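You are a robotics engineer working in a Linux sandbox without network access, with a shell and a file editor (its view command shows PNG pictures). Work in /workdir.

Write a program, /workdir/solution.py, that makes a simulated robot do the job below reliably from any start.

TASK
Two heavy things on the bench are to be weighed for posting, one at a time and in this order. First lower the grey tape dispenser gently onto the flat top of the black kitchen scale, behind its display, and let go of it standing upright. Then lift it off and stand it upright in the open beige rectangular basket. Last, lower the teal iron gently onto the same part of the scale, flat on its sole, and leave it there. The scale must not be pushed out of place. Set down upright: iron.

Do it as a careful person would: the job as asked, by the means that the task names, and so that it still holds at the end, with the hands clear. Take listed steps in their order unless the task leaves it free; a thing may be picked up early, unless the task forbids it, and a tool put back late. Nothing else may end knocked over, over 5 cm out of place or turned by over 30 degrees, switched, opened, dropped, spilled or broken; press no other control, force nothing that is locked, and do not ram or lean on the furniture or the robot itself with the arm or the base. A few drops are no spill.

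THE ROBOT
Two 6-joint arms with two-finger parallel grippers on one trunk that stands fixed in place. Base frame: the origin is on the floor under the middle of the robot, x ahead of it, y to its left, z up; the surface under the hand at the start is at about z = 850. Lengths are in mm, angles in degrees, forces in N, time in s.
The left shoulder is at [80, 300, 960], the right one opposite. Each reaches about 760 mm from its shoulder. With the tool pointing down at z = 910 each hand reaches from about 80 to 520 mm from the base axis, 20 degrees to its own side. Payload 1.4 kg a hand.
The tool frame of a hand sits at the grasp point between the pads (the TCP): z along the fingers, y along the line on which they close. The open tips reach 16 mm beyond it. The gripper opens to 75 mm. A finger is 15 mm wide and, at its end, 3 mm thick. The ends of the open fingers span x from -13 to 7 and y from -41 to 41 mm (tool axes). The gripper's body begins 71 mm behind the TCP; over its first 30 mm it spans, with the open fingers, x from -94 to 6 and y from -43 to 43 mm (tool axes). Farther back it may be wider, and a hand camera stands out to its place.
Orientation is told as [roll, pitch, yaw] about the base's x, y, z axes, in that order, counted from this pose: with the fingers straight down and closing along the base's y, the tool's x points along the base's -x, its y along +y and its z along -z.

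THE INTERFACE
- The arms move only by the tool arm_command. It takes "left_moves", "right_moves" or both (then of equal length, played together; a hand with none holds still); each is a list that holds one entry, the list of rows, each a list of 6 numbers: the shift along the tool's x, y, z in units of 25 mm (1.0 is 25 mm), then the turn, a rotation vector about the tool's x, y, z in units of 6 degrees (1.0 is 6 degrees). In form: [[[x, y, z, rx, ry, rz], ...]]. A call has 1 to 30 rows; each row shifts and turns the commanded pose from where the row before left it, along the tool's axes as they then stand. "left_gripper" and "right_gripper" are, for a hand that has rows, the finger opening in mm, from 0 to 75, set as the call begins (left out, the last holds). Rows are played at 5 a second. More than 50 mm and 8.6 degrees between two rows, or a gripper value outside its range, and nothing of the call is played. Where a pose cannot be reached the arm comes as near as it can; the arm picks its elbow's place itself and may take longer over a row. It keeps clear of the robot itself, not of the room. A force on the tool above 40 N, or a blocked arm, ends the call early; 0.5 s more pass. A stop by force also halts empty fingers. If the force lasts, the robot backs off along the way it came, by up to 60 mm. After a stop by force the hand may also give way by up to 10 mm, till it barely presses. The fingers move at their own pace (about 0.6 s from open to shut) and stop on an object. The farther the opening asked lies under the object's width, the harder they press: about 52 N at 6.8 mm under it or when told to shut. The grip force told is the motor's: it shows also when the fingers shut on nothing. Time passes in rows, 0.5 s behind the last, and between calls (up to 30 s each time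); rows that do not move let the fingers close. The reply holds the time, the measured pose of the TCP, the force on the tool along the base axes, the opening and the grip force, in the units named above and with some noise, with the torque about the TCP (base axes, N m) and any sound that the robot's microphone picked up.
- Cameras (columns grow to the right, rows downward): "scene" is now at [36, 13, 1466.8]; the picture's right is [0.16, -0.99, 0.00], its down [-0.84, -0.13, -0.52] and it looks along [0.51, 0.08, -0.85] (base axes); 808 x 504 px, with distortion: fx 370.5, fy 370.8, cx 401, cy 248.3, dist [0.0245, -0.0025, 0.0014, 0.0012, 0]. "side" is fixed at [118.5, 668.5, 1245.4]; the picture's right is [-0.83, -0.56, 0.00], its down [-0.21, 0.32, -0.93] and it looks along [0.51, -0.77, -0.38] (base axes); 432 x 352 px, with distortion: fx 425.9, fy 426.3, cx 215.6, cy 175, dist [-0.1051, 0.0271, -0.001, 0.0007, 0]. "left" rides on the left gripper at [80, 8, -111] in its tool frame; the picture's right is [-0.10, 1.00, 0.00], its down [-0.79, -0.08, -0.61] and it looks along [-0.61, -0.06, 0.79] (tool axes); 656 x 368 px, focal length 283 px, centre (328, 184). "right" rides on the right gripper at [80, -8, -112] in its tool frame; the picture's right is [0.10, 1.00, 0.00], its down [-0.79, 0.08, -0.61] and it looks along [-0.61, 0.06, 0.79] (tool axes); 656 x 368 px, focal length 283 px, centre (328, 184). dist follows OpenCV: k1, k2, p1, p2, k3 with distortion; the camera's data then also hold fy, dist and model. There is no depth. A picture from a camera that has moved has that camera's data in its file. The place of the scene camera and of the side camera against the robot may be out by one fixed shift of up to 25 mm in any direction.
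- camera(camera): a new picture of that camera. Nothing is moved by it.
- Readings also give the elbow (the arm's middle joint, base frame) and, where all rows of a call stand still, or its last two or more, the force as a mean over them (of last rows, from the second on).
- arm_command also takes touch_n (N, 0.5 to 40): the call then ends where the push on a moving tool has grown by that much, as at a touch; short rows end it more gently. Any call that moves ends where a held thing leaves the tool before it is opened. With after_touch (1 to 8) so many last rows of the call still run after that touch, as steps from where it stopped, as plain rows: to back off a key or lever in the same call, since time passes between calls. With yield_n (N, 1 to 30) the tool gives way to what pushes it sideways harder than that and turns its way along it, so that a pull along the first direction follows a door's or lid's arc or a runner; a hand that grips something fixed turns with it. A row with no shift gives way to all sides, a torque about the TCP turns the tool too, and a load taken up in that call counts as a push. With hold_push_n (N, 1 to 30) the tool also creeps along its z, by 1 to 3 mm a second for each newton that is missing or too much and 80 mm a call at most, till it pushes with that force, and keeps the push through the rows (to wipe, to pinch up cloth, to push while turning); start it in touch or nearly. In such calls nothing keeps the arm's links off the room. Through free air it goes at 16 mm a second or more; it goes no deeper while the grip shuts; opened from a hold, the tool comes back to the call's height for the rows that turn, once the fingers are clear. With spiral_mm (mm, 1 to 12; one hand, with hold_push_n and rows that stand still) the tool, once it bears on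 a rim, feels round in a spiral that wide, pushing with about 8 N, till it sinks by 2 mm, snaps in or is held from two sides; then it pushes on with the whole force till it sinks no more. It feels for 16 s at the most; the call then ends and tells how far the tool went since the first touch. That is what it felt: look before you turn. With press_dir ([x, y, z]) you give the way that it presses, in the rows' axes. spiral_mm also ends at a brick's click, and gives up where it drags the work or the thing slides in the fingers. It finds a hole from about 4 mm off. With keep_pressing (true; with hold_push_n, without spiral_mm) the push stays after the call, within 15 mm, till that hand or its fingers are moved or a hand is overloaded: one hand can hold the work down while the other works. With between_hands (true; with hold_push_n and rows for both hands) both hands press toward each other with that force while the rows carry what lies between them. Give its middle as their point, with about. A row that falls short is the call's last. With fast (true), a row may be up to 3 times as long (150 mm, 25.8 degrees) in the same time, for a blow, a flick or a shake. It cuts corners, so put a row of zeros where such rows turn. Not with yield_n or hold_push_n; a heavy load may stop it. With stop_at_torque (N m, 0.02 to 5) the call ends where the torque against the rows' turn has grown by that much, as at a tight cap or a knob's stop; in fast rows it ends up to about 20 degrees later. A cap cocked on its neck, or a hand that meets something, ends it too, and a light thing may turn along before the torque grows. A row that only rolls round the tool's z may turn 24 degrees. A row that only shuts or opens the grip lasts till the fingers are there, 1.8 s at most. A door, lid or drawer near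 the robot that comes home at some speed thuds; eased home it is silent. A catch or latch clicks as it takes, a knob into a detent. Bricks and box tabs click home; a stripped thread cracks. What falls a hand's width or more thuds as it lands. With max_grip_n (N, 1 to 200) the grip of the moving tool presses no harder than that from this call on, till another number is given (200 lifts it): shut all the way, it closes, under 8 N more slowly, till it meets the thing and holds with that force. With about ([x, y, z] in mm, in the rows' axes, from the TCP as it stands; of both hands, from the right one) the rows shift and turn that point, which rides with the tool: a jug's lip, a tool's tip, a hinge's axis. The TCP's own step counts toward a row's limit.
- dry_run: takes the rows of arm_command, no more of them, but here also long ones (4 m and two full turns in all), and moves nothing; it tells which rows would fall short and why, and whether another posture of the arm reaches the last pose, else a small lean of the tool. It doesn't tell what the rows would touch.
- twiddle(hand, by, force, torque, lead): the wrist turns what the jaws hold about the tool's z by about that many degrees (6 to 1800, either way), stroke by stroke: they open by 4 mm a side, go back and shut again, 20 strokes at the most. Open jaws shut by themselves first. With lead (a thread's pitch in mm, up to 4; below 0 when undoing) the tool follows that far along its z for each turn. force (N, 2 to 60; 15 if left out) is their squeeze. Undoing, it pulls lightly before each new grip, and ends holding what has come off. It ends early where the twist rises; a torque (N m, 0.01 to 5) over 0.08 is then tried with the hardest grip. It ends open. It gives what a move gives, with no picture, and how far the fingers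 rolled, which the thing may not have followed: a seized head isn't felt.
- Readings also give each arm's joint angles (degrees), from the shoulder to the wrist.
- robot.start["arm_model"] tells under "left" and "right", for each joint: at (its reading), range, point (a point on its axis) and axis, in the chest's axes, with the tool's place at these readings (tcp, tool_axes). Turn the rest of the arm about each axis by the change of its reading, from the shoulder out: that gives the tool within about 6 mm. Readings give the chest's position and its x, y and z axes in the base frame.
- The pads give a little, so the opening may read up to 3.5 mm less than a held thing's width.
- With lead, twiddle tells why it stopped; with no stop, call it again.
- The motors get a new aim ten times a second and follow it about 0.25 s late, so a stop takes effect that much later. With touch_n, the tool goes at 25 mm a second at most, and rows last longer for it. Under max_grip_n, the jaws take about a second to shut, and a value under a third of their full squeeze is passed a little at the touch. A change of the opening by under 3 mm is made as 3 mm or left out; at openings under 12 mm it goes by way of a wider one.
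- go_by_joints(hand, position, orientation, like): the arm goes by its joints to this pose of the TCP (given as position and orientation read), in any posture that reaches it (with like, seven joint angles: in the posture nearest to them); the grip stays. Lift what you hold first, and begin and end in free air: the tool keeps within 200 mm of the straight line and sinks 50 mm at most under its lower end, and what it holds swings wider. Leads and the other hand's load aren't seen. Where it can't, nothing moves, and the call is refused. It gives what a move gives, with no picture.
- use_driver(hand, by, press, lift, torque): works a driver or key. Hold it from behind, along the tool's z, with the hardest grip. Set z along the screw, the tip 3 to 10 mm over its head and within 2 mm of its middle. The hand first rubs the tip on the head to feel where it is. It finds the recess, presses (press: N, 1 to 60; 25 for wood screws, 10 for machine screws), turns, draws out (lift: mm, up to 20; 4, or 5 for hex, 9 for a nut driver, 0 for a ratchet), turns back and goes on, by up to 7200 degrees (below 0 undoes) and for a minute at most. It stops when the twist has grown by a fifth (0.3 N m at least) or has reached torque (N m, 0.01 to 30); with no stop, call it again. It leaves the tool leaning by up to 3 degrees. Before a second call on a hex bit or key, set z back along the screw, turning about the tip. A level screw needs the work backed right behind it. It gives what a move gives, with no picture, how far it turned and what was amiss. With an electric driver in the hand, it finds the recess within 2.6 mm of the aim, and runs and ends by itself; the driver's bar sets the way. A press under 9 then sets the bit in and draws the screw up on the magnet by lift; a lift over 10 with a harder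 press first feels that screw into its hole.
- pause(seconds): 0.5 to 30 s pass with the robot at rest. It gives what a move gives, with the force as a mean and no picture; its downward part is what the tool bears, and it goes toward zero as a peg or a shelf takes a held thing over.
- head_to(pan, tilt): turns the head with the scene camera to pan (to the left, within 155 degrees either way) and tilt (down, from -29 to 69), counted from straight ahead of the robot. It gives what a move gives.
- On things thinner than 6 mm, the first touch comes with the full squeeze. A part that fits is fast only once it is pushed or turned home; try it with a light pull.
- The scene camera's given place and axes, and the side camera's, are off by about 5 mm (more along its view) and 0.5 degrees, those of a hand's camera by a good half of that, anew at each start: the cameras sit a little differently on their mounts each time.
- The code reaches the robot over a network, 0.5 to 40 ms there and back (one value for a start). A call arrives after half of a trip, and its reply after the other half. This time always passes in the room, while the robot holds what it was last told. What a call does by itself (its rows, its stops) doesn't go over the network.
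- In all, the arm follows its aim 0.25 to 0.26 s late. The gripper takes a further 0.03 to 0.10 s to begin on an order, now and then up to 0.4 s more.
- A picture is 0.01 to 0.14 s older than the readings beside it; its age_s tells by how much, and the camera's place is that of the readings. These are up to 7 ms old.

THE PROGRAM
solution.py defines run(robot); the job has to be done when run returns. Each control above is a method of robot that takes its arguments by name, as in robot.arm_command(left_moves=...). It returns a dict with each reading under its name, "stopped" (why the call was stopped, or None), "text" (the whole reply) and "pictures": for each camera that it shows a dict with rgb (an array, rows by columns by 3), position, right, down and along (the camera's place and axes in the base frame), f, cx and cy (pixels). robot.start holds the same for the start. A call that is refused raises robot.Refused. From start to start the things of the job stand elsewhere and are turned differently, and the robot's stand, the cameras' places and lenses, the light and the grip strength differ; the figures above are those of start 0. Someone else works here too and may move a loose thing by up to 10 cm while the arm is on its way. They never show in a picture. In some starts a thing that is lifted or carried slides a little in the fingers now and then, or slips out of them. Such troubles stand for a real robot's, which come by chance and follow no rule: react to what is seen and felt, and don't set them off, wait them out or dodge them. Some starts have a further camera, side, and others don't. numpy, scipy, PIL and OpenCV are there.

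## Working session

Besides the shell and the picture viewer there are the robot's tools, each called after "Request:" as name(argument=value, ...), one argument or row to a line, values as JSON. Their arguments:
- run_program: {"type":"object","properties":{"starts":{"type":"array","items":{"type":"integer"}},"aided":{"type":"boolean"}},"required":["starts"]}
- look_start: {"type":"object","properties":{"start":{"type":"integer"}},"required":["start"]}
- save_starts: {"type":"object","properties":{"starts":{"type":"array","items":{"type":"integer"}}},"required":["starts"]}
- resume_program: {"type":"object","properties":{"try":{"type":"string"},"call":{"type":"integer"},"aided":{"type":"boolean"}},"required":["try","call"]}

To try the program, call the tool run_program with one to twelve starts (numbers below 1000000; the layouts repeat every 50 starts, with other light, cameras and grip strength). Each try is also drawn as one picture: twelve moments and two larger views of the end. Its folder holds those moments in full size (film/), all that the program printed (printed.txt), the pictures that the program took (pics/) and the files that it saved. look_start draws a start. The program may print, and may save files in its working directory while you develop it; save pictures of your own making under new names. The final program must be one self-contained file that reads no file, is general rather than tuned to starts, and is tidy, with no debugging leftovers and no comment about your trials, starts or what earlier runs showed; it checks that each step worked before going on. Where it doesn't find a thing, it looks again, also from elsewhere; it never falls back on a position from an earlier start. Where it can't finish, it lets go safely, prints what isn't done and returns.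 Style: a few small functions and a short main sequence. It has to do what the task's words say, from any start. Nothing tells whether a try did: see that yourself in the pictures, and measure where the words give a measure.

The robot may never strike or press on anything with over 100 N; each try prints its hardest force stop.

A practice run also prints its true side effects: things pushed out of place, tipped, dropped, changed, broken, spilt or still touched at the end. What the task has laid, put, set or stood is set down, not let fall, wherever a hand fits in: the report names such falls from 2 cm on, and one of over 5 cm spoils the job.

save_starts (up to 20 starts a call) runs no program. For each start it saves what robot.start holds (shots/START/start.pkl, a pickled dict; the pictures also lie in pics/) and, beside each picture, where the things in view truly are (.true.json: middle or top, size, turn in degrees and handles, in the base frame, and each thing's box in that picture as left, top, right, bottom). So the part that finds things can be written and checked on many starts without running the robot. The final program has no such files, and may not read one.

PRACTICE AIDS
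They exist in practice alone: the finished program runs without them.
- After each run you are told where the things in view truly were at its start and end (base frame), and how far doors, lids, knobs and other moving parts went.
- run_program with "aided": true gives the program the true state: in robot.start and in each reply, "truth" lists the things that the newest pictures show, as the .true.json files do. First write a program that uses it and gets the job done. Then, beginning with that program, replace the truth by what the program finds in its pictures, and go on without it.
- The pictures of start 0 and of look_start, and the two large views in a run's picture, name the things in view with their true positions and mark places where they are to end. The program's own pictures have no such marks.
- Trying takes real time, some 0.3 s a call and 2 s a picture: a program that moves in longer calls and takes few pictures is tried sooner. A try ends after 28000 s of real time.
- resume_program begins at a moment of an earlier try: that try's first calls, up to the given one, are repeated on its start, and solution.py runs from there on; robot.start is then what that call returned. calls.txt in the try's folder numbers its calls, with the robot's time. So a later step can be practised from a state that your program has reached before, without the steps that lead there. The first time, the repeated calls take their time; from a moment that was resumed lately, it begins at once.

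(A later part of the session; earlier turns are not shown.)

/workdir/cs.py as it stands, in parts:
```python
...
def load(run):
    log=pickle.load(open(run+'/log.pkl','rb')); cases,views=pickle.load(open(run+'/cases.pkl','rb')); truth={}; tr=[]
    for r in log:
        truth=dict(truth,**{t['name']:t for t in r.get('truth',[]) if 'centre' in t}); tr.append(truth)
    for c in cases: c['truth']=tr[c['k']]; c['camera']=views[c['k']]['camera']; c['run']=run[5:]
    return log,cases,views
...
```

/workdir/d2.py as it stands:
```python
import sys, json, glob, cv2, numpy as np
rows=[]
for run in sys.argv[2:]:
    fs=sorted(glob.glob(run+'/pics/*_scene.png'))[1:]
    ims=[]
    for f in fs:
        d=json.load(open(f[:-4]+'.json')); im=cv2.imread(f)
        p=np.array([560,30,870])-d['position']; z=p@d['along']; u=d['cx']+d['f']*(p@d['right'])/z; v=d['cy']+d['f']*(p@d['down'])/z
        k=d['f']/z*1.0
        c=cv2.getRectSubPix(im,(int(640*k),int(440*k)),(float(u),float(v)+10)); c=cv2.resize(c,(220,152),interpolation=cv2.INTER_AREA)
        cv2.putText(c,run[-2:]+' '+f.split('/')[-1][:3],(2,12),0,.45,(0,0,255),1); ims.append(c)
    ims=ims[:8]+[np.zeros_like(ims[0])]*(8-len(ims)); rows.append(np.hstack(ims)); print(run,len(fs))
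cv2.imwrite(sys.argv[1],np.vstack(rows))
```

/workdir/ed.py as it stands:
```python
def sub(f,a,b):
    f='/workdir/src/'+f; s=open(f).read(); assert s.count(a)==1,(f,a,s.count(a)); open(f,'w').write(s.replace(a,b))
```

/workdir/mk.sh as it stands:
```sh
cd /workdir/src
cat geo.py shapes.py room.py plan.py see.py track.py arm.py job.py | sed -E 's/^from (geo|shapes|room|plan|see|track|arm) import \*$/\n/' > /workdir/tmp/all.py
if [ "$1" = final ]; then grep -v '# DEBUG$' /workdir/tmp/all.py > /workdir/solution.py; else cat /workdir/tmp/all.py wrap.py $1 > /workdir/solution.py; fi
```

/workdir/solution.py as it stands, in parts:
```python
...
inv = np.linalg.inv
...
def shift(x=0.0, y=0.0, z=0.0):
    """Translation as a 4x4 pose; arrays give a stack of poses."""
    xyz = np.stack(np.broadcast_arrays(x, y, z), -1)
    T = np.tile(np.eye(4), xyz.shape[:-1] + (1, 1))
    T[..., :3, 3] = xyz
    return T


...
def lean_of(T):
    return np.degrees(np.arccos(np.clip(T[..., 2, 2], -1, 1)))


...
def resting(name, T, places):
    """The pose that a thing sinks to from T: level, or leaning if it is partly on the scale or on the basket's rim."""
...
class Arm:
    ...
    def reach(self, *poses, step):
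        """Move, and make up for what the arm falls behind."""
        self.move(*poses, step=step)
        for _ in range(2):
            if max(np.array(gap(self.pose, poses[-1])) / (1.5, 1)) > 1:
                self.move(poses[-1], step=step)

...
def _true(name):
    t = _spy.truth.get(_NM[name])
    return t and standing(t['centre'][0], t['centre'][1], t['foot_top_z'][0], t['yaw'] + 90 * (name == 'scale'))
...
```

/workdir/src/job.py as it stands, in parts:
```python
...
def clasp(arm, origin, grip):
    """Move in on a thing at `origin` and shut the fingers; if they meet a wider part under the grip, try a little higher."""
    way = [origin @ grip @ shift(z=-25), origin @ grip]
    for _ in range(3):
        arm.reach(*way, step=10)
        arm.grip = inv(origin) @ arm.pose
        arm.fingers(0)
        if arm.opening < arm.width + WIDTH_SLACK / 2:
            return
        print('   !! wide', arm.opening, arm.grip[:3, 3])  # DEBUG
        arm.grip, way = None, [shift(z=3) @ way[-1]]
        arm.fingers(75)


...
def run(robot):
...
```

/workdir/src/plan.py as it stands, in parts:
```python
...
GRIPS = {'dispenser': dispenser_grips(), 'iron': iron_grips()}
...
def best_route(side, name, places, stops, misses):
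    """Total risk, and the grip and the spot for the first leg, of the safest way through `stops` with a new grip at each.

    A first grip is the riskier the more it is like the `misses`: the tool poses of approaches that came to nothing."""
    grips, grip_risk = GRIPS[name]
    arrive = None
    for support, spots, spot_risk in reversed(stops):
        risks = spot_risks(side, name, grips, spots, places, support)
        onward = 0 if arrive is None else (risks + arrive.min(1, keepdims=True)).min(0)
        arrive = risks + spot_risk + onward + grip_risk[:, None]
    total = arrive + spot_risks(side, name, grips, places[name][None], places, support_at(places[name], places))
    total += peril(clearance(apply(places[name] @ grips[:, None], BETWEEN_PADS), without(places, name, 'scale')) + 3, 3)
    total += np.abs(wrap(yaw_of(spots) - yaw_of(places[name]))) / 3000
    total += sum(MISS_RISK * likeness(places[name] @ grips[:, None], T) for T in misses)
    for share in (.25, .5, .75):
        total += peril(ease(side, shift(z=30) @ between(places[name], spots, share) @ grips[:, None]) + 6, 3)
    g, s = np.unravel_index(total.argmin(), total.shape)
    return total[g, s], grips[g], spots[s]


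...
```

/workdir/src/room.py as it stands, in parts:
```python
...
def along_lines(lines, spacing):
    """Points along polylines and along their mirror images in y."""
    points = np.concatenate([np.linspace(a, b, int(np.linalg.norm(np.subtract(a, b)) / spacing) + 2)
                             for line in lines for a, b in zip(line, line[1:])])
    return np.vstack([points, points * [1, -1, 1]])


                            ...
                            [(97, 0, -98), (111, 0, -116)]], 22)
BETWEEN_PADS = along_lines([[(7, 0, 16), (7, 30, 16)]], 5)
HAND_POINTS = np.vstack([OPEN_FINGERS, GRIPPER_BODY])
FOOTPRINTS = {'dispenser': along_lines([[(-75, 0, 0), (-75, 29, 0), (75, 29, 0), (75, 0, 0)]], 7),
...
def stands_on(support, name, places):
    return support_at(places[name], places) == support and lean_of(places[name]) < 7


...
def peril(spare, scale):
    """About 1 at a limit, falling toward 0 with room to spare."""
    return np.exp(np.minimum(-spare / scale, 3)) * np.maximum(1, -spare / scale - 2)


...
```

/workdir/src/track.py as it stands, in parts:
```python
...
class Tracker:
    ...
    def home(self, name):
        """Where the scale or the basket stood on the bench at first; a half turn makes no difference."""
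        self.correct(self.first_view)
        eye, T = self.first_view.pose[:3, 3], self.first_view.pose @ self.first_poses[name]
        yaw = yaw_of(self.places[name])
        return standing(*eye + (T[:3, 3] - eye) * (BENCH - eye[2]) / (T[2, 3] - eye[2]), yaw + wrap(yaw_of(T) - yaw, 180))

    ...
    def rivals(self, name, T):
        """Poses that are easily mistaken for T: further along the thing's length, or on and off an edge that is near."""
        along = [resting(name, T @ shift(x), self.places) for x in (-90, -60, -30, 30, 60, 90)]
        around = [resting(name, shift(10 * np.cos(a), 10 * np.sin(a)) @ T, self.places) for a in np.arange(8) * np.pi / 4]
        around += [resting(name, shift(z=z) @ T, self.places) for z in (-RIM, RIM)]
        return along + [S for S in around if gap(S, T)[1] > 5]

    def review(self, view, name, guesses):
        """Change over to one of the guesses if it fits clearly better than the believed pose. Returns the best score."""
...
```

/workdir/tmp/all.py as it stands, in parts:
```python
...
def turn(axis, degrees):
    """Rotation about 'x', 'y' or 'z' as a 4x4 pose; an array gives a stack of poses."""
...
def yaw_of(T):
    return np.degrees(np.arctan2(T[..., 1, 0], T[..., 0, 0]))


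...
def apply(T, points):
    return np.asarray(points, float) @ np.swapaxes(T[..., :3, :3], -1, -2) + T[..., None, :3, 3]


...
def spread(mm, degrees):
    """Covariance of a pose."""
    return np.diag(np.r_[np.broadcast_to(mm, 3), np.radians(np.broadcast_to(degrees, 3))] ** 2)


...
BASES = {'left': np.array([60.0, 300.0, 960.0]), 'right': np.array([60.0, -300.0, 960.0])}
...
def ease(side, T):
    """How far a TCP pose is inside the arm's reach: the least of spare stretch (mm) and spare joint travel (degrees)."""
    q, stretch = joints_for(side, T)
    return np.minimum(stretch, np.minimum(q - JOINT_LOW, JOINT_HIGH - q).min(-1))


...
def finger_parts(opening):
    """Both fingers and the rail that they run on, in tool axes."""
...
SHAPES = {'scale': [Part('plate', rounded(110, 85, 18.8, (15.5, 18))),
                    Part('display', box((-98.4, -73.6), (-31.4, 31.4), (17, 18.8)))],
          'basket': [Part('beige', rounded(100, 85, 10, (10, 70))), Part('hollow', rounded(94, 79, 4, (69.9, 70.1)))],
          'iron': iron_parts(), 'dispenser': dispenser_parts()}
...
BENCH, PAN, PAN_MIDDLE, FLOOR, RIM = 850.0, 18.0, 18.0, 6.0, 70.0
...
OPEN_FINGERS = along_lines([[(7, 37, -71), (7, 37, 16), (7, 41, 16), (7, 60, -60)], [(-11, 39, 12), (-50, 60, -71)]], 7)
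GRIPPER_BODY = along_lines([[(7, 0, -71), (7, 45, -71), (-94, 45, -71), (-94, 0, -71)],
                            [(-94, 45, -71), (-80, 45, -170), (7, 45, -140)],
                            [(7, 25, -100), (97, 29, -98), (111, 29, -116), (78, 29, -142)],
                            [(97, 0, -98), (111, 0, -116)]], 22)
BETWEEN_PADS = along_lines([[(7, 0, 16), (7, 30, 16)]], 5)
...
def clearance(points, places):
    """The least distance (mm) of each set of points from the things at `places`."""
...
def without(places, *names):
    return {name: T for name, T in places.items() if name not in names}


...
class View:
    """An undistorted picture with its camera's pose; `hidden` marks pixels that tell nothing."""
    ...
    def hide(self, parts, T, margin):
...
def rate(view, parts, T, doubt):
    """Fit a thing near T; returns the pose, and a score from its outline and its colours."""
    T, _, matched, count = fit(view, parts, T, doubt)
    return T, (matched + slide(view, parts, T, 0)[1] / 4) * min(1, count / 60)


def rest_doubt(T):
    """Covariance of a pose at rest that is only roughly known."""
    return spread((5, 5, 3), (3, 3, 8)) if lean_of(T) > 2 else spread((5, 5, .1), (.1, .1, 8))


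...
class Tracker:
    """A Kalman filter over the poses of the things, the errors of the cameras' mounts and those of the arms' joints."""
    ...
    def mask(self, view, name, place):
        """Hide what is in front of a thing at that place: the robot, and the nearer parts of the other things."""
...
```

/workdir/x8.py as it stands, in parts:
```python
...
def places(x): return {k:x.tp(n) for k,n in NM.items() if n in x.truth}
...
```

```bash
cd /workdir && cut -c1-200 runs/068*/out.txt; python d2.py tmp/m.png runs/068_start213808
```

```text
  7 137.4 survey             |ir[ 4 10  0]-0 |di[-7 10  9]-1 LEAN24/21
  9 151.1 examine basket     m0.79 n296 x 5.0 d[-1.6 -8.9 -8.6] |sc[4 9 0]-0 |ba[5 3 0]1 z850 t0
 11 153.6 examine basket     m0.80 n408 x 1.3 d[ 1.5 -2.4  1.8] |sc[4 8 0]-0 |ba[6 1 0]1 z850 t0
PLAN left dispenser ['basket'] 65.07 [26.  0. 38.] 58 spot [12.  0.] -132
      review ('dispenser', np.float64(0.47), np.float64(0.54), np.True_, array([61.,  7.]))
 13 157.7 examine dispenser  m0.51 n250 x 0.4 d[ 3.1 -4.8  3.2] |sc[4 3 0]-0 |di[-29  45  12]5 z850 t21
Trouble: the dispenser is not where it was.
 15 161.5 relaxed            off[0. 0. 0.] [-0. -0.  0.]
 21 175.3 survey             |sc[4 2 0]-0 |ba[5 1 0]0 |ir[ 5 -2  0]-0 |di[-7 -3 10]-1 LEAN24/21
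 23 183.9 examine basket     m0.79 n333 x 0.4 d[ 0.4 -2.8 -0.7] |sc[4 1 0]-0 |ba[5 0 0]0 z850 t0
 25 186.3 examine basket     m0.82 n418 x 0.2 d[ 0.7 -0.5  0.7] |sc[4 1 0]-0 |ba[ 5 -1  0]0 z850 t0
PLAN left dispenser ['basket'] 59.39 [26.  0. 38.] 58 spot [12. -0.] -132
      review ('dispenser', np.float64(0.48), np.float64(0.56), np.True_, array([25.,  5.]))
 27 190.5 examine dispenser  m0.47 n115 x 0.2 d[-1.1  1.5  1.4] |sc[4 0 0]-0 |di[  4 -31  10]-0 z850 t21
Trouble: the dispenser is not where it was.
 29 194.2 relaxed            off[0. 0. 0.] [-0.  0.  0.]
 35 208.0 survey             |sc[4 0 0]-0 |ba[5 0 0]0 |ir[ 5 -3  0]-0 |di[-7 -5 10]-1 LEAN24/21
 37 216.5 examine basket     m0.80 n329 x 0.2 d[-0.1 -2.  -1.1] |sc[4 0 0]-0 |ba[ 5 -1  0]0 z850 t0
 39 218.9 examine basket     m0.82 n421 x 0.2 d[ 0.8 -0.5  0.6] |sc[4 0 0]-0 |ba[ 5 -1  0]0 z850 t0
PLAN left dispenser ['basket'] 52.76 [26.  0. 38.] 58 spot [12.  0.] -132
      review ('dispenser', np.float64(0.47), np.float64(0.55), np.True_, array([25.,  5.]))
 41 223.0 examine dispenser  m0.44 n129 x 1.0 d[  4.6 -13.9  -1.5] |sc[4 0 0]-0 |di[ 10 -45   8]0 z850 t21
Trouble: the dispenser is not where it was.
 43 226.5 relaxed            off[0. 0. 0.] [-0.  0. -0.]
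 49 240.2 survey             |sc[4 0 0]-0 |ba[5 0 0]0 |ir[ 5 -2  0]-0 |di[-5 -5  9]-1 LEAN24/21
 51 248.4 examine basket     m0.78 n339 x 0.2 d[ 0.5 -1.8 -1.1] |sc[5 0 0]-0 |ba[5 0 0]0 z850 t0
 53 250.8 examine basket     m0.81 n420 x 0.1 d[1.  0.2 0.5] |sc[5 0 0]-0 |ba[6 0 0]0 z850 t0
PLAN left dispenser ['basket'] 55.1 [26.  0. 38.] 58 spot [12.  0.] -132
      review ('dispenser', np.float64(0.47), np.float64(0.56), np.True_, array([25.,  6.]))
 55 254.9 examine dispenser  m0.45 n128 x 0.5 d[ 2.9 -9.3 -0.3] |sc[5 0 0]-0 |di[  9 -41   9]0 z850 t21
Trouble: the dispenser is not where it was.
 57 258.7 relaxed            off[0. 0. 0.] [ 0.  0. -0.]
 63 272.5 survey             |sc[5 0 0]-0 |ba[5 1 0]0 |ir[ 6 -2  0]-0 |di[-5 -4 10]-0 LEAN21/21
 65 281.9 examine basket     m0.84 n240 x 0.7 d[-0.9 -2.9  0.4] |sc[5 0 0]-0 |ba[ 4 -1  0]1 z850 t0
 67 284.2 examine basket     m0.86 n292 x 0.1 d[ 0.  -0.4  0.6] |sc[5 0 0]-0 |ba[ 5 -1  0]0 z850 t0
PLAN left dispenser ['basket'] 2.03 [34.  0. 67.] 66 spot [  0. -12.] 18
 69 287.6 examine dispenser  m0.71 n180 x 0.4 d[-0.7 -1.8 -0.4] |sc[5 0 0]-0 |di[-7 -7 12]-1 z850 t21
 71 290.9 examine dispenser  m0.66 n226 x 0.8 d[-1.1 -1.9 -0.1] |sc[5 0 0]-0 |di[-7 -8 12]-1 z850 t21
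Trouble: the dispenser is not in the hand.
 77 303.8 relaxed            off[0. 0. 0.] [0. 0. 0.]
 84 320.3 survey             |sc[5 0 0]-0 |ba[9 0 0]0 |ir[ 6 -2  0]-1 |di[39 18 58]5 LEAN64/30
 86 324.0 survey             |sc[5 0 0]-0 |ba[9 0 0]0 |ir[ 6 -2  0]-1 |di[39 18 58]5 LEAN64/30
 88 327.6 survey             |sc[5 0 0]-0 |ba[9 0 0]0 |ir[ 6 -1  0]-1 |di[-11  -6  10]-0 LEAN27/30
 90 337.3 examine basket     m0.82 n254 x 2.2 d[-4.5 -3.3 -1.5] |sc[6 0 0]-0 |ba[ 6 -1  0]0 z850 t0
 92 339.7 examine basket     m0.84 n302 x 0.1 d[-0.5 -0.3  0. ] |sc[6 1 0]-0 |ba[ 6 -1  0]0 z850 t0
PLAN left dispenser ['basket'] 16.02 [34.  0. 67.] 66 spot [0. 6.] 6
 94 343.2 examine dispenser  m0.65 n172 x 1.2 d[ 1.9 -1.1  0.6] |sc[6 1 0]-0 |di[-11  -7  15]-1 z850 t30
 96 346.9 examine dispenser  m0.71 n206 x 4.8 d[-1.7 -3.8  2. ] |sc[6 1 0]-0 |di[-11  -8  16]-1 z850 t30
101 357.7 held dispenser     m0.94 n473 x 0.0 d[0. 0. 0.] w19 grip[26.6  6.9 83.2] rot[ 0.  0. -0.] seen ba0.0 ir0.0 |sc[6 1 0]-0 |di[-28  -8  -7]-0 z850 t30
104 364.9 held dispenser     m0.63 n473 x 0.0 d[0.  0.  0.5] w19 grip[26.6  6.9 83.2] rot[ 0.   0.5 -0. ] seen sc0.8 ba0.5 ir0.0 |sc[6 1 0]-0 |di[  5   1 -25]2 z899 t4
114 373.4 over               off[0.9 0.2 0.8] [ 0.3 -0.3  0.3]
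115 373.4 held dispenser     m0.60 n473 x 0.0 d[-3.  -1.   2.5] w19 grip[23.6  6.9 82.4] rot[ 0.   2.  -0.2] seen ir0.7 |sc[6 1 0]-0 |di[13 -1 -8]1 z954 t11
Trouble: the basket is not where it was.
117 373.4 held dispenser     m0.60 n473 x 0.0 d[-2.  -0.5  2.5] w19 grip[24.6  6.9 82.8] rot[-0. -0.  0.] seen ir0.6 |sc[6 1 0]-0 |di[14 -2 -8]1 z955 t11
120 377.6 held dispenser     m0.59 n473 x 0.0 d[-3.5 -1.   1.5] w19 grip[23.1  6.9 82.3] rot[-0.  -1.   0.1] seen ir0.7 |sc[6 1 0]-0 |di[ 11   0 -14]1 z954 t7
128 384.4 over               off[ 0.2 -0.7  0.4] [-0.  -0.5  0.1]
129 384.4 held dispenser     m0.57 n473 x 0.0 d[-2.  -0.5  3. ] w19 grip[24.6  6.9 82.8] rot[ 0.   1.5 -0.1] seen ir0.4 |sc[6 1 0]-0 |di[  8   2 -20]1 z956 t6
132 393.5 near               off[-0.1 -0.8 -2.2] [-0.7  0.2 -0.2]
133 396.1 touch              off[-1.2 -0.8  0.3] [-0.3 -0.5 -0.4]
134 398.7 borne              off[  0.3   5.3 -22. ] [2.6 0.6 1. ]
136 401.5 relaxed            off[0. 0. 0.] [ 0. -0. -0.]
142 416.4 survey             |sc[5 1 0]-0 |ba[5 0 0]0 |ir[ 5 -1  0]-1 |di[-8 -5 11]-0 LEAN19/22
144 424.4 examine basket     m0.90 n277 x 0.7 d[-1.8 -1.9 -2.8] |sc[5 0 0]-0 |ba[ 5 -2  0]1 z850 t0
146 426.8 examine basket     m0.88 n334 x 0.2 d[ 0.7  0.7 -0. ] |sc[5 0 0]-0 |ba[ 5 -1  0]1 z850 t0
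PLAN left dispenser ['basket'] 1.12 [34.  0. 67.] 66 spot [0. 0.] -156
148 430.9 examine dispenser  m0.73 n146 x 0.3 d[-0.5 -0.5 -0.5] |sc[5 1 0]-0 |di[-7 -5 11]0 z850 t22
150 434.1 examine dispenser  m0.64 n214 x 0.7 d[ 0.1 -2.2  0.2] |sc[5 1 0]-0 |di[-7 -6 11]0 z850 t22
155 443.1 held dispenser     m0.94 n495 x 0.0 d[0. 0. 0.] w19 grip[33.8  0.6 65.8] rot[-0. -0. -0.] seen sc0.0 ba0.5 ir0.4 |sc[5 1 0]-0 |di[-8 -5 11]0 z850 t21
158 448.8 held dispenser     m0.68 n495 x 0.0 d[ 0.  -0.5 -0.5] w19 grip[33.8  0.6 65.3] rot[-0.  -0.5 -0. ] seen sc0.9 ba0.8 ir0.6 |sc[5 0 0]-0 |di[4 0 1]0 z928 t0
170 458.6 over               off[-0.5 -1.7 -0.6] [ 0.3 -0.   0.4]
171 458.6 held dispenser     m0.64 n495 x 0.0 d[ 0.  -0.5 -0.5] w19 grip[33.8  0.6 65.3] rot[-0.  0. -0.] seen ba0.8 |sc[5 1 0]-0 |di[ 9 -2 13]1 z927 t9
178 464.2 above              off[ 0.1  0.3 -1.8] [-0.2  0.  -0.2]
187 470.9 in                 off[ 0.4  1.3 -1.5] [ 0.3 -0.1  0.2]
195 476.9 near               off[ 1.8 -2.5 -0.3] [-0.3 -0.7 -0.4]
199 479.8 touch              off[1.8 0.8 0.7] [-0.2 -0.9  0.2]
200 482.3 borne              off[-1.8  1.7 -2.9] [0.  0.1 0.3]
202 485.0 relaxed            off[0. 0. 0.] [0. 0. 0.]
208 499.5 survey             |sc[5 1 0]-0 |ba[5 0 0]0 |ir[ 6 -1  0]-1 |di[6 0 0]0
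   strayed [85. 10.] [0. 0.]
PINCH left 1.58 [2, 75, 180, 60]
PINCH right 13.51 [3, 75, 180, 65]
210 507.7 examine basket     m0.85 n254 x 0.4 d[-1.1 -0.9 -1.1] |sc[5 1 0]0 |ba[5 0 0]0 z850 t0
212 510.4 examine basket     m0.56 n329 x 0.1 d[ 0.2 -0.2 -0.8] |sc[5 0 0]0 |ba[5 0 0]0 z850 t0
217 519.1 held basket        m0.86 n462 x 0.0 d[0. 0. 0.] w6 grip[-74.6 -80.1  66.5] rot[-0.  0.  0.] seen ir0.5 |sc[5 0 0]0 |ba[ 3  1 -1]-0 z850 t0
220 530.1 slid               off[-2.7  1.  -1.4] [-0.1  0.8  0. ]
222 532.8 relaxed            off[0. 0. 0.] [ 0. -0. -0.]
229 550.5 survey             |sc[5 0 0]0 |ba[6 2 0]-0 |ir[6 0 0]-1 |di[9 0 0]1
   strayed [2. 1.] [1. 1.]
231 553.5 survey             |sc[5 0 0]0 |ba[6 2 0]-0 |ir[6 0 0]-1 |di[9 0 0]1
END 553.5
runs/068_start213808 12
```

View /workdir/tmp/m.png

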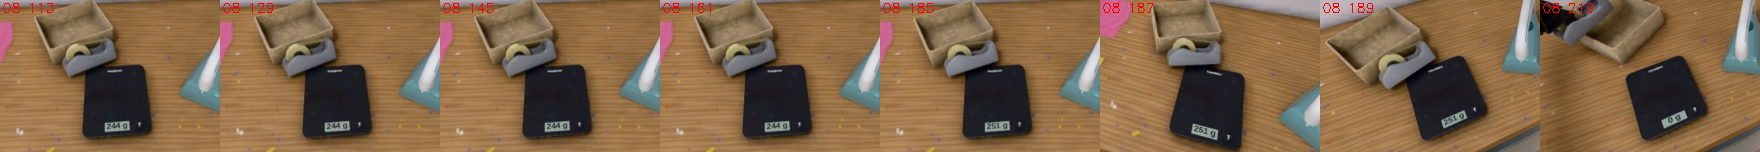

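```bash
cd /workdir && cat > tmp/r1.py <<'E'
import sys,glob,pickle
sys.path.insert(0,'src')
from dev import *
log=pickle.load(open('runs/068_start213808/log.pkl','rb'))
T={}
for k,r in enumerate(log):
    T.update({t['name']:t for t in r.get('truth',[]) if 'centre' in t})
    for n in r.get('notes',[]):
        if k in (7,11,21,25,63,67,88,92,146):
            P=n[1]; D=P['dispenser']; print(k,n[0],D[:3,3],'yaw',yaw_of(D).round(),'z axis in own yaw frame',(turn('z',-yaw_of(D))@D)[:3,2].round(2).tolist(), 'basket',P['basket'][:2,3],yaw_of(P['basket']).round())
            if k in (11,25,67,92):
                G,gr=GRIPS['dispenser']
                for side in BASES:
                    TT=D@G; 
                    print('  ',side,'ease',ease(side,TT)[-6:].round(),'body',clearance(apply(TT,GRIPPER_BODY),without(P,'dispenser'))[-6:].round(), 'bench',(apply(TT,GRIPPER_BODY)[...,2].min(-1)-BENCH)[-6:].round(),'fing',clearance(apply(TT,OPEN_FINGERS),without(P,'dispenser'))[-6:].round(),'pads',clearance(apply(TT,BETWEEN_PADS),without(P,'dispenser','scale'))[-6:].round())
print({k:v for k,v in T['tape dispenser'].items()})
for r in log[:10]:
    for t in r.get('truth',[]):
        if t['name']=='tape dispenser': print(t); break
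E
python tmp/r1.py
```

```text
7 survey [595.   87.  859.5] yaw -67.0 z axis in own yaw frame [-0.0, 0.41, 0.91] basket [717.  136.9] 113.0
11 examine basket [595.6  80.2 859.2] yaw -67.0 z axis in own yaw frame [-0.0, 0.4, 0.91] basket [717.7 121.7] 114.0
   left ease [-213. -232. -249. -263. -272. -287.] body [-1. -0.  3.  3.  2.  4.] bench [30. 19. 10.  5.  2.  9.] fing [-3. -3. -3. -3. -3.  6.] pads [14. 12.  9.  7.  5. -2.]
   right ease [-218. -214. -212. -213. -214. -223.] body [-1. -0.  3.  3.  2.  4.] bench [30. 19. 10.  5.  2.  9.] fing [-3. -3. -3. -3. -3.  6.] pads [14. 12.  9.  7.  5. -2.]
21 survey [595.4  73.6 859.6] yaw -67.0 z axis in own yaw frame [-0.0, 0.4, 0.92] basket [716.8 121.8] 113.0
25 examine basket [595.5  72.7 859.6] yaw -67.0 z axis in own yaw frame [-0.0, 0.4, 0.92] basket [717.1 120.4] 113.0
   left ease [-216. -235. -251. -266. -275. -290.] body [ 2.  1.  4.  4. -0.  4.] bench [31. 19. 10.  6.  3. 10.] fing [-3. -3. -3. -2. -3.  4.] pads [16. 14. 11.  9.  6. -2.]
   right ease [-214. -211. -209. -211. -212. -221.] body [ 2.  1.  4.  4. -0.  4.] bench [31. 19. 10.  6.  3. 10.] fing [-3. -3. -3. -2. -3.  4.] pads [16. 14. 11.  9.  6. -2.]
63 survey [597.2  72.5 860.4] yaw 114.0 z axis in own yaw frame [-0.01, -0.35, 0.94] basket [717.  121.7] 113.0
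67 examine basket [595.2  70.9 861.9] yaw 113.0 z axis in own yaw frame [-0.01, -0.36, 0.93] basket [716.7 120.1] 113.0
   left ease [-44. -20.   1.  15.  25.  28.] body [ 3.  2.  1. -2.  2. 10.] bench [36. 24. 15. 11.  8. 15.] fing [-2. -3. -3. -2. -3. -0.] pads [16. 14. 12.  9.  7. -2.]
   right ease [-249. -257. -265. -273. -278. -291.] body [ 3.  2.  1. -2.  2. 10.] bench [36. 24. 15. 11.  8. 15.] fing [-2. -3. -3. -2. -3. -0.] pads [16. 14. 12.  9.  7. -2.]
88 survey [582.9  64.9 860.4] yaw 109.0 z axis in own yaw frame [-0.0, -0.45, 0.89] basket [714.1 122.4] 113.0
92 examine basket [582.7  64.3 864.9] yaw 108.0 z axis in own yaw frame [-0.01, -0.5, 0.87] basket [711.2 120.7] 113.0
   left ease [-75. -53. -34. -21. -11.  -2.] body [-0. -1.  1. -0.  1.  1.] bench [33. 22. 14.  9.  7. 13.] fing [-2. -2. -3. -2. -3. -0.] pads [26. 23. 20. 16. 13.  0.]
   right ease [-269. -277. -285. -293. -299. -312.] body [-0. -1.  1. -0.  1.  1.] bench [33. 22. 14.  9.  7. 13.] fing [-2. -2. -3. -2. -3. -0.] pads [26. 23. 20. 16. 13.  0.]
146 examine basket [593.1  70.7 861.1] yaw 108.0 z axis in own yaw frame [-0.0, -0.35, 0.94] basket [761.3  47.3] -56.0
{'name': 'tape dispenser', 'centre': [709.0, 118.0, 892.0], 'size': [150.0, 58.0, 72.0], 'yaw': 136.0, 'tilt': 0, 'foot_top_z': [856.0, 928.0]}
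{'name': 'tape dispenser', 'centre': [602.0, 77.0, 894.0], 'size': [150.0, 58.0, 72.0], 'yaw': 114.0, 'tilt': 21, 'foot_top_z': [850.0, 938.0]}
{'name': 'tape dispenser', 'centre': [602.0, 77.0, 894.0], 'size': [150.0, 58.0, 72.0], 'yaw': 114.0, 'tilt': 21, 'foot_top_z': [850.0, 938.0]}
{'name': 'tape dispenser', 'centre': [602.0, 77.0, 894.0], 'size': [150.0, 58.0, 72.0], 'yaw': 114.0, 'tilt': 21, 'foot_top_z': [850.0, 938.0]}
{'name': 'tape dispenser', 'centre': [602.0, 77.0, 894.0], 'size': [150.0, 58.0, 72.0], 'yaw': 114.0, 'tilt': 21, 'foot_top_z': [850.0, 938.0]}
{'name': 'tape dispenser', 'centre': [602.0, 77.0, 894.0], 'size': [150.0, 58.0, 72.0], 'yaw': 114.0, 'tilt': 21, 'foot_top_z': [850.0, 938.0]}
{'name': 'tape dispenser', 'centre': [602.0, 77.0, 894.0], 'size': [150.0, 58.0, 72.0], 'yaw': 114.0, 'tilt': 21, 'foot_top_z': [850.0, 938.0]}
{'name': 'tape dispenser', 'centre': [602.0, 77.0, 894.0], 'size': [150.0, 58.0, 72.0], 'yaw': 114.0, 'tilt': 21, 'foot_top_z': [850.0, 938.0]}
{'name': 'tape dispenser', 'centre': [602.0, 77.0, 894.0], 'size': [150.0, 58.0, 72.0], 'yaw': 114.0, 'tilt': 21, 'foot_top_z': [850.0, 938.0]}
{'name': 'tape dispenser', 'centre': [602.0, 77.0, 894.0], 'size': [150.0, 58.0, 72.0], 'yaw': 114.0, 'tilt': 21, 'foot_top_z': [850.0, 938.0]}
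{'name': 'tape dispenser', 'centre': [602.0, 77.0, 894.0], 'size': [150.0, 58.0, 72.0], 'yaw': 114.0, 'tilt': 21, 'foot_top_z': [850.0, 938.0]}
```

```bash
cd /workdir && python - <<'E'
from ed import sub
sub('room.py',"BETWEEN_PADS = along_lines([[(7, 0, 16), (7, 30, 16)]], 5)\n","")
sub('plan.py','''    total += peril(clearance(apply(places[name] @ grips[:, None], BETWEEN_PADS), without(places, name, 'scale')) + 3, 3)
''','')
E
cat > tmp/fl.py <<'E'
import sys,glob,pickle
sys.path.insert(0,'src')
from dev import *
from multiprocessing import Pool
def one(run):
    log=pickle.load(open(run+'/log.pkl','rb')); out=[]
    woods={'left':[],'right':[]}
    for k,r in enumerate(log):
        for n in r.get('notes',[]):
            if n[0] in('examine dispenser','examine iron') and r.get('pictures'):
                name=n[0].split()[1]; P=n[1]
                if stands_on('basket',name,P): continue
                side=list(r['pictures'])[0]; v=View(r['pictures'][side],woods[side]); v.camera=side
                v.pose=n[2]; tool=n[3]; v.hide(finger_parts(75),tool,8); rm=v.hidden.copy()
                tr=Tracker(); tr.places=dict(P); tr.correct=lambda view:None; v.robot_mask=rm
                sc=[]
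                for T in (P[name],P[name]@turn('z',180)):
                    tr.mask(v,name,T); sc.append(rate(v,SHAPES[name],T,rest_doubt(T)+spread(4,1.5))[1])
                out.append((run[5:],k,name,*np.round(sc,2)))
    return out
with Pool(8) as p: R=sum(p.map(one,[f[:-8] for f in sorted(glob.glob('runs/0[4-6]*/log.pkl'))]),[])
for name in ('dispenser','iron'):
    a=np.array([r[3:] for r in R if r[2]==name]); d=a[:,0]-a[:,1]; print(name,len(a),'margin pct',np.percentile(d,[0,1,5,25,50]).round(2).tolist())
for r in R:
    if r[3]-r[4]<.1: print(r)
E
python tmp/fl.py
```

```text
dispenser 210 margin pct [-0.05, 0.0, 0.07, 0.22, 0.31]
iron 87 margin pct [-0.08, -0.05, 0.26, 0.62, 0.71]
('041_start100', 43, 'dispenser', np.float64(0.7), np.float64(0.61))
('041_start103', 11, 'dispenser', np.float64(-0.18), np.float64(-0.25))
('041_start104', 39, 'dispenser', np.float64(0.78), np.float64(0.68))
('041_start104', 108, 'iron', np.float64(-0.06), np.float64(-0.09))
('041_start109', 120, 'iron', np.float64(-0.31), np.float64(-0.23))
('042_start103', 11, 'dispenser', np.float64(-0.02), np.float64(-0.12))
('042_start114', 117, 'iron', np.float64(-0.31), np.float64(-0.26))
('042_start115', 13, 'dispenser', np.float64(-0.24), np.float64(-0.25))
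('042_start116', 10, 'dispenser', np.float64(-0.11), np.float64(-0.07))
('042_start117', 42, 'dispenser', np.float64(0.79), np.float64(0.75))
('042_start118', 10, 'dispenser', np.float64(-0.01), np.float64(0.04))
('042_start119', 10, 'dispenser', np.float64(-0.04), np.float64(-0.05))
('063_start968236', 11, 'dispenser', np.float64(0.64), np.float64(0.55))
('063_start968236', 23, 'dispenser', np.float64(0.64), np.float64(0.57))
('063_start968236', 35, 'dispenser', np.float64(0.67), np.float64(0.58))
('063_start968236', 47, 'dispenser', np.float64(0.66), np.float64(0.56))
('063_start968236', 71, 'dispenser', np.float64(0.66), np.float64(0.57))
('063_start968236', 83, 'dispenser', np.float64(0.66), np.float64(0.57))
('063_start968236', 95, 'dispenser', np.float64(0.63), np.float64(0.56))
('063_start968236', 119, 'dispenser', np.float64(0.66), np.float64(0.58))
('064_start968236', 11, 'dispenser', np.float64(0.65), np.float64(0.55))
('064_start968236', 23, 'dispenser', np.float64(0.63), np.float64(0.56))
('064_start968236', 37, 'dispenser', np.float64(-0.17), np.float64(-0.17))
('068_start213808', 27, 'dispenser', np.float64(0.53), np.float64(0.51))
('068_start213808', 41, 'dispenser', np.float64(0.47), np.float64(0.46))
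('068_start213808', 55, 'dispenser', np.float64(0.49), np.float64(0.44))
```

```bash
cd /workdir && python - <<'E'
from ed import sub
sub('track.py','''further along the thing's length, or on and off an edge that is near."""
        along = [resting(name, T @ shift(x), self.places) for x in (-90, -60, -30, 30, 60, 90)]
''','''further along the thing's length, end for end, or on and off a near edge."""
        along = [resting(name, T @ step, self.places) for step in (*shift([-90, -60, -30, 30, 60, 90]), turn('z', 180))]
''')
sub('job.py','''    for _ in range(3):
        print('   strayed''','''    for _ in range(2):
        print('   strayed''')
E
cat > tmp/fl2.py <<'E'
import sys,glob,pickle
sys.path.insert(0,'src')
from dev import *
log=pickle.load(open('runs/068_start213808/log.pkl','rb'))
for k in (13,27,41,55):
    P=log[k-2]['notes'][0][1]; n=log[k]['notes'][0]; v=View(log[k]['pictures']['left']); v.camera='left'; v.pose=n[2]; v.hide(finger_parts(75),n[3],8); v.robot_mask=v.hidden.copy()
    tr=Tracker(); tr.places=dict(P); tr.correct=lambda view:None
    s=tr.review(v,'dispenser',tr.rivals('dispenser',P['dispenser'])); D=tr.places['dispenser']
    print(k,tr.reviewed,D[:3,3],yaw_of(D).round(),lean_of(D).round())
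E
python tmp/fl2.py
cat > src/x13.py <<'E'

STEPS = STEPS[:2]
_rb = restore_basket
def restore_basket(arms, head):
    t = head.tracker
    if stands_on('basket', 'dispenser', t.places) and not hasattr(t, 'faked'):
        t.faked = True; H = t.home('basket'); k = int(H[0, 3] * 7) % 3
        dx, dy, a = [(10, -55, 14), (-45, -30, -15), (-10, 55, 10)][k]
        N = shift(dx, dy) @ H @ turn('z', a); t.first_poses['basket'] = inv(t.first_view.pose) @ N
        print('FAKE', dx, dy, a, 'true before', _true('basket')[:2, 3], yaw_of(_true('basket')))
    _rb(arms, head)
    if hasattr(t, 'faked'): print('true after', _true('basket')[:2, 3], yaw_of(_true('basket')))
E
sh mk.sh x13.py; python -m py_compile solution.py
```

```text
13 ('dispenser', np.float64(0.38), np.float64(0.76), np.True_, array([ 10., 177.])) [591.9  73.  859. ] 114.0 17.0
27 ('dispenser', np.float64(0.42), np.float64(0.8), np.True_, array([  2., 180.])) [595.1  68.8 859. ] 113.0 17.0
41 ('dispenser', np.float64(0.41), np.float64(0.77), np.True_, array([  3., 180.])) [595.   69.1 859. ] 113.0 17.0
55 ('dispenser', np.float64(0.39), np.float64(0.76), np.True_, array([  4., 179.])) [595.6  68.8 859. ] 113.0 17.0
```

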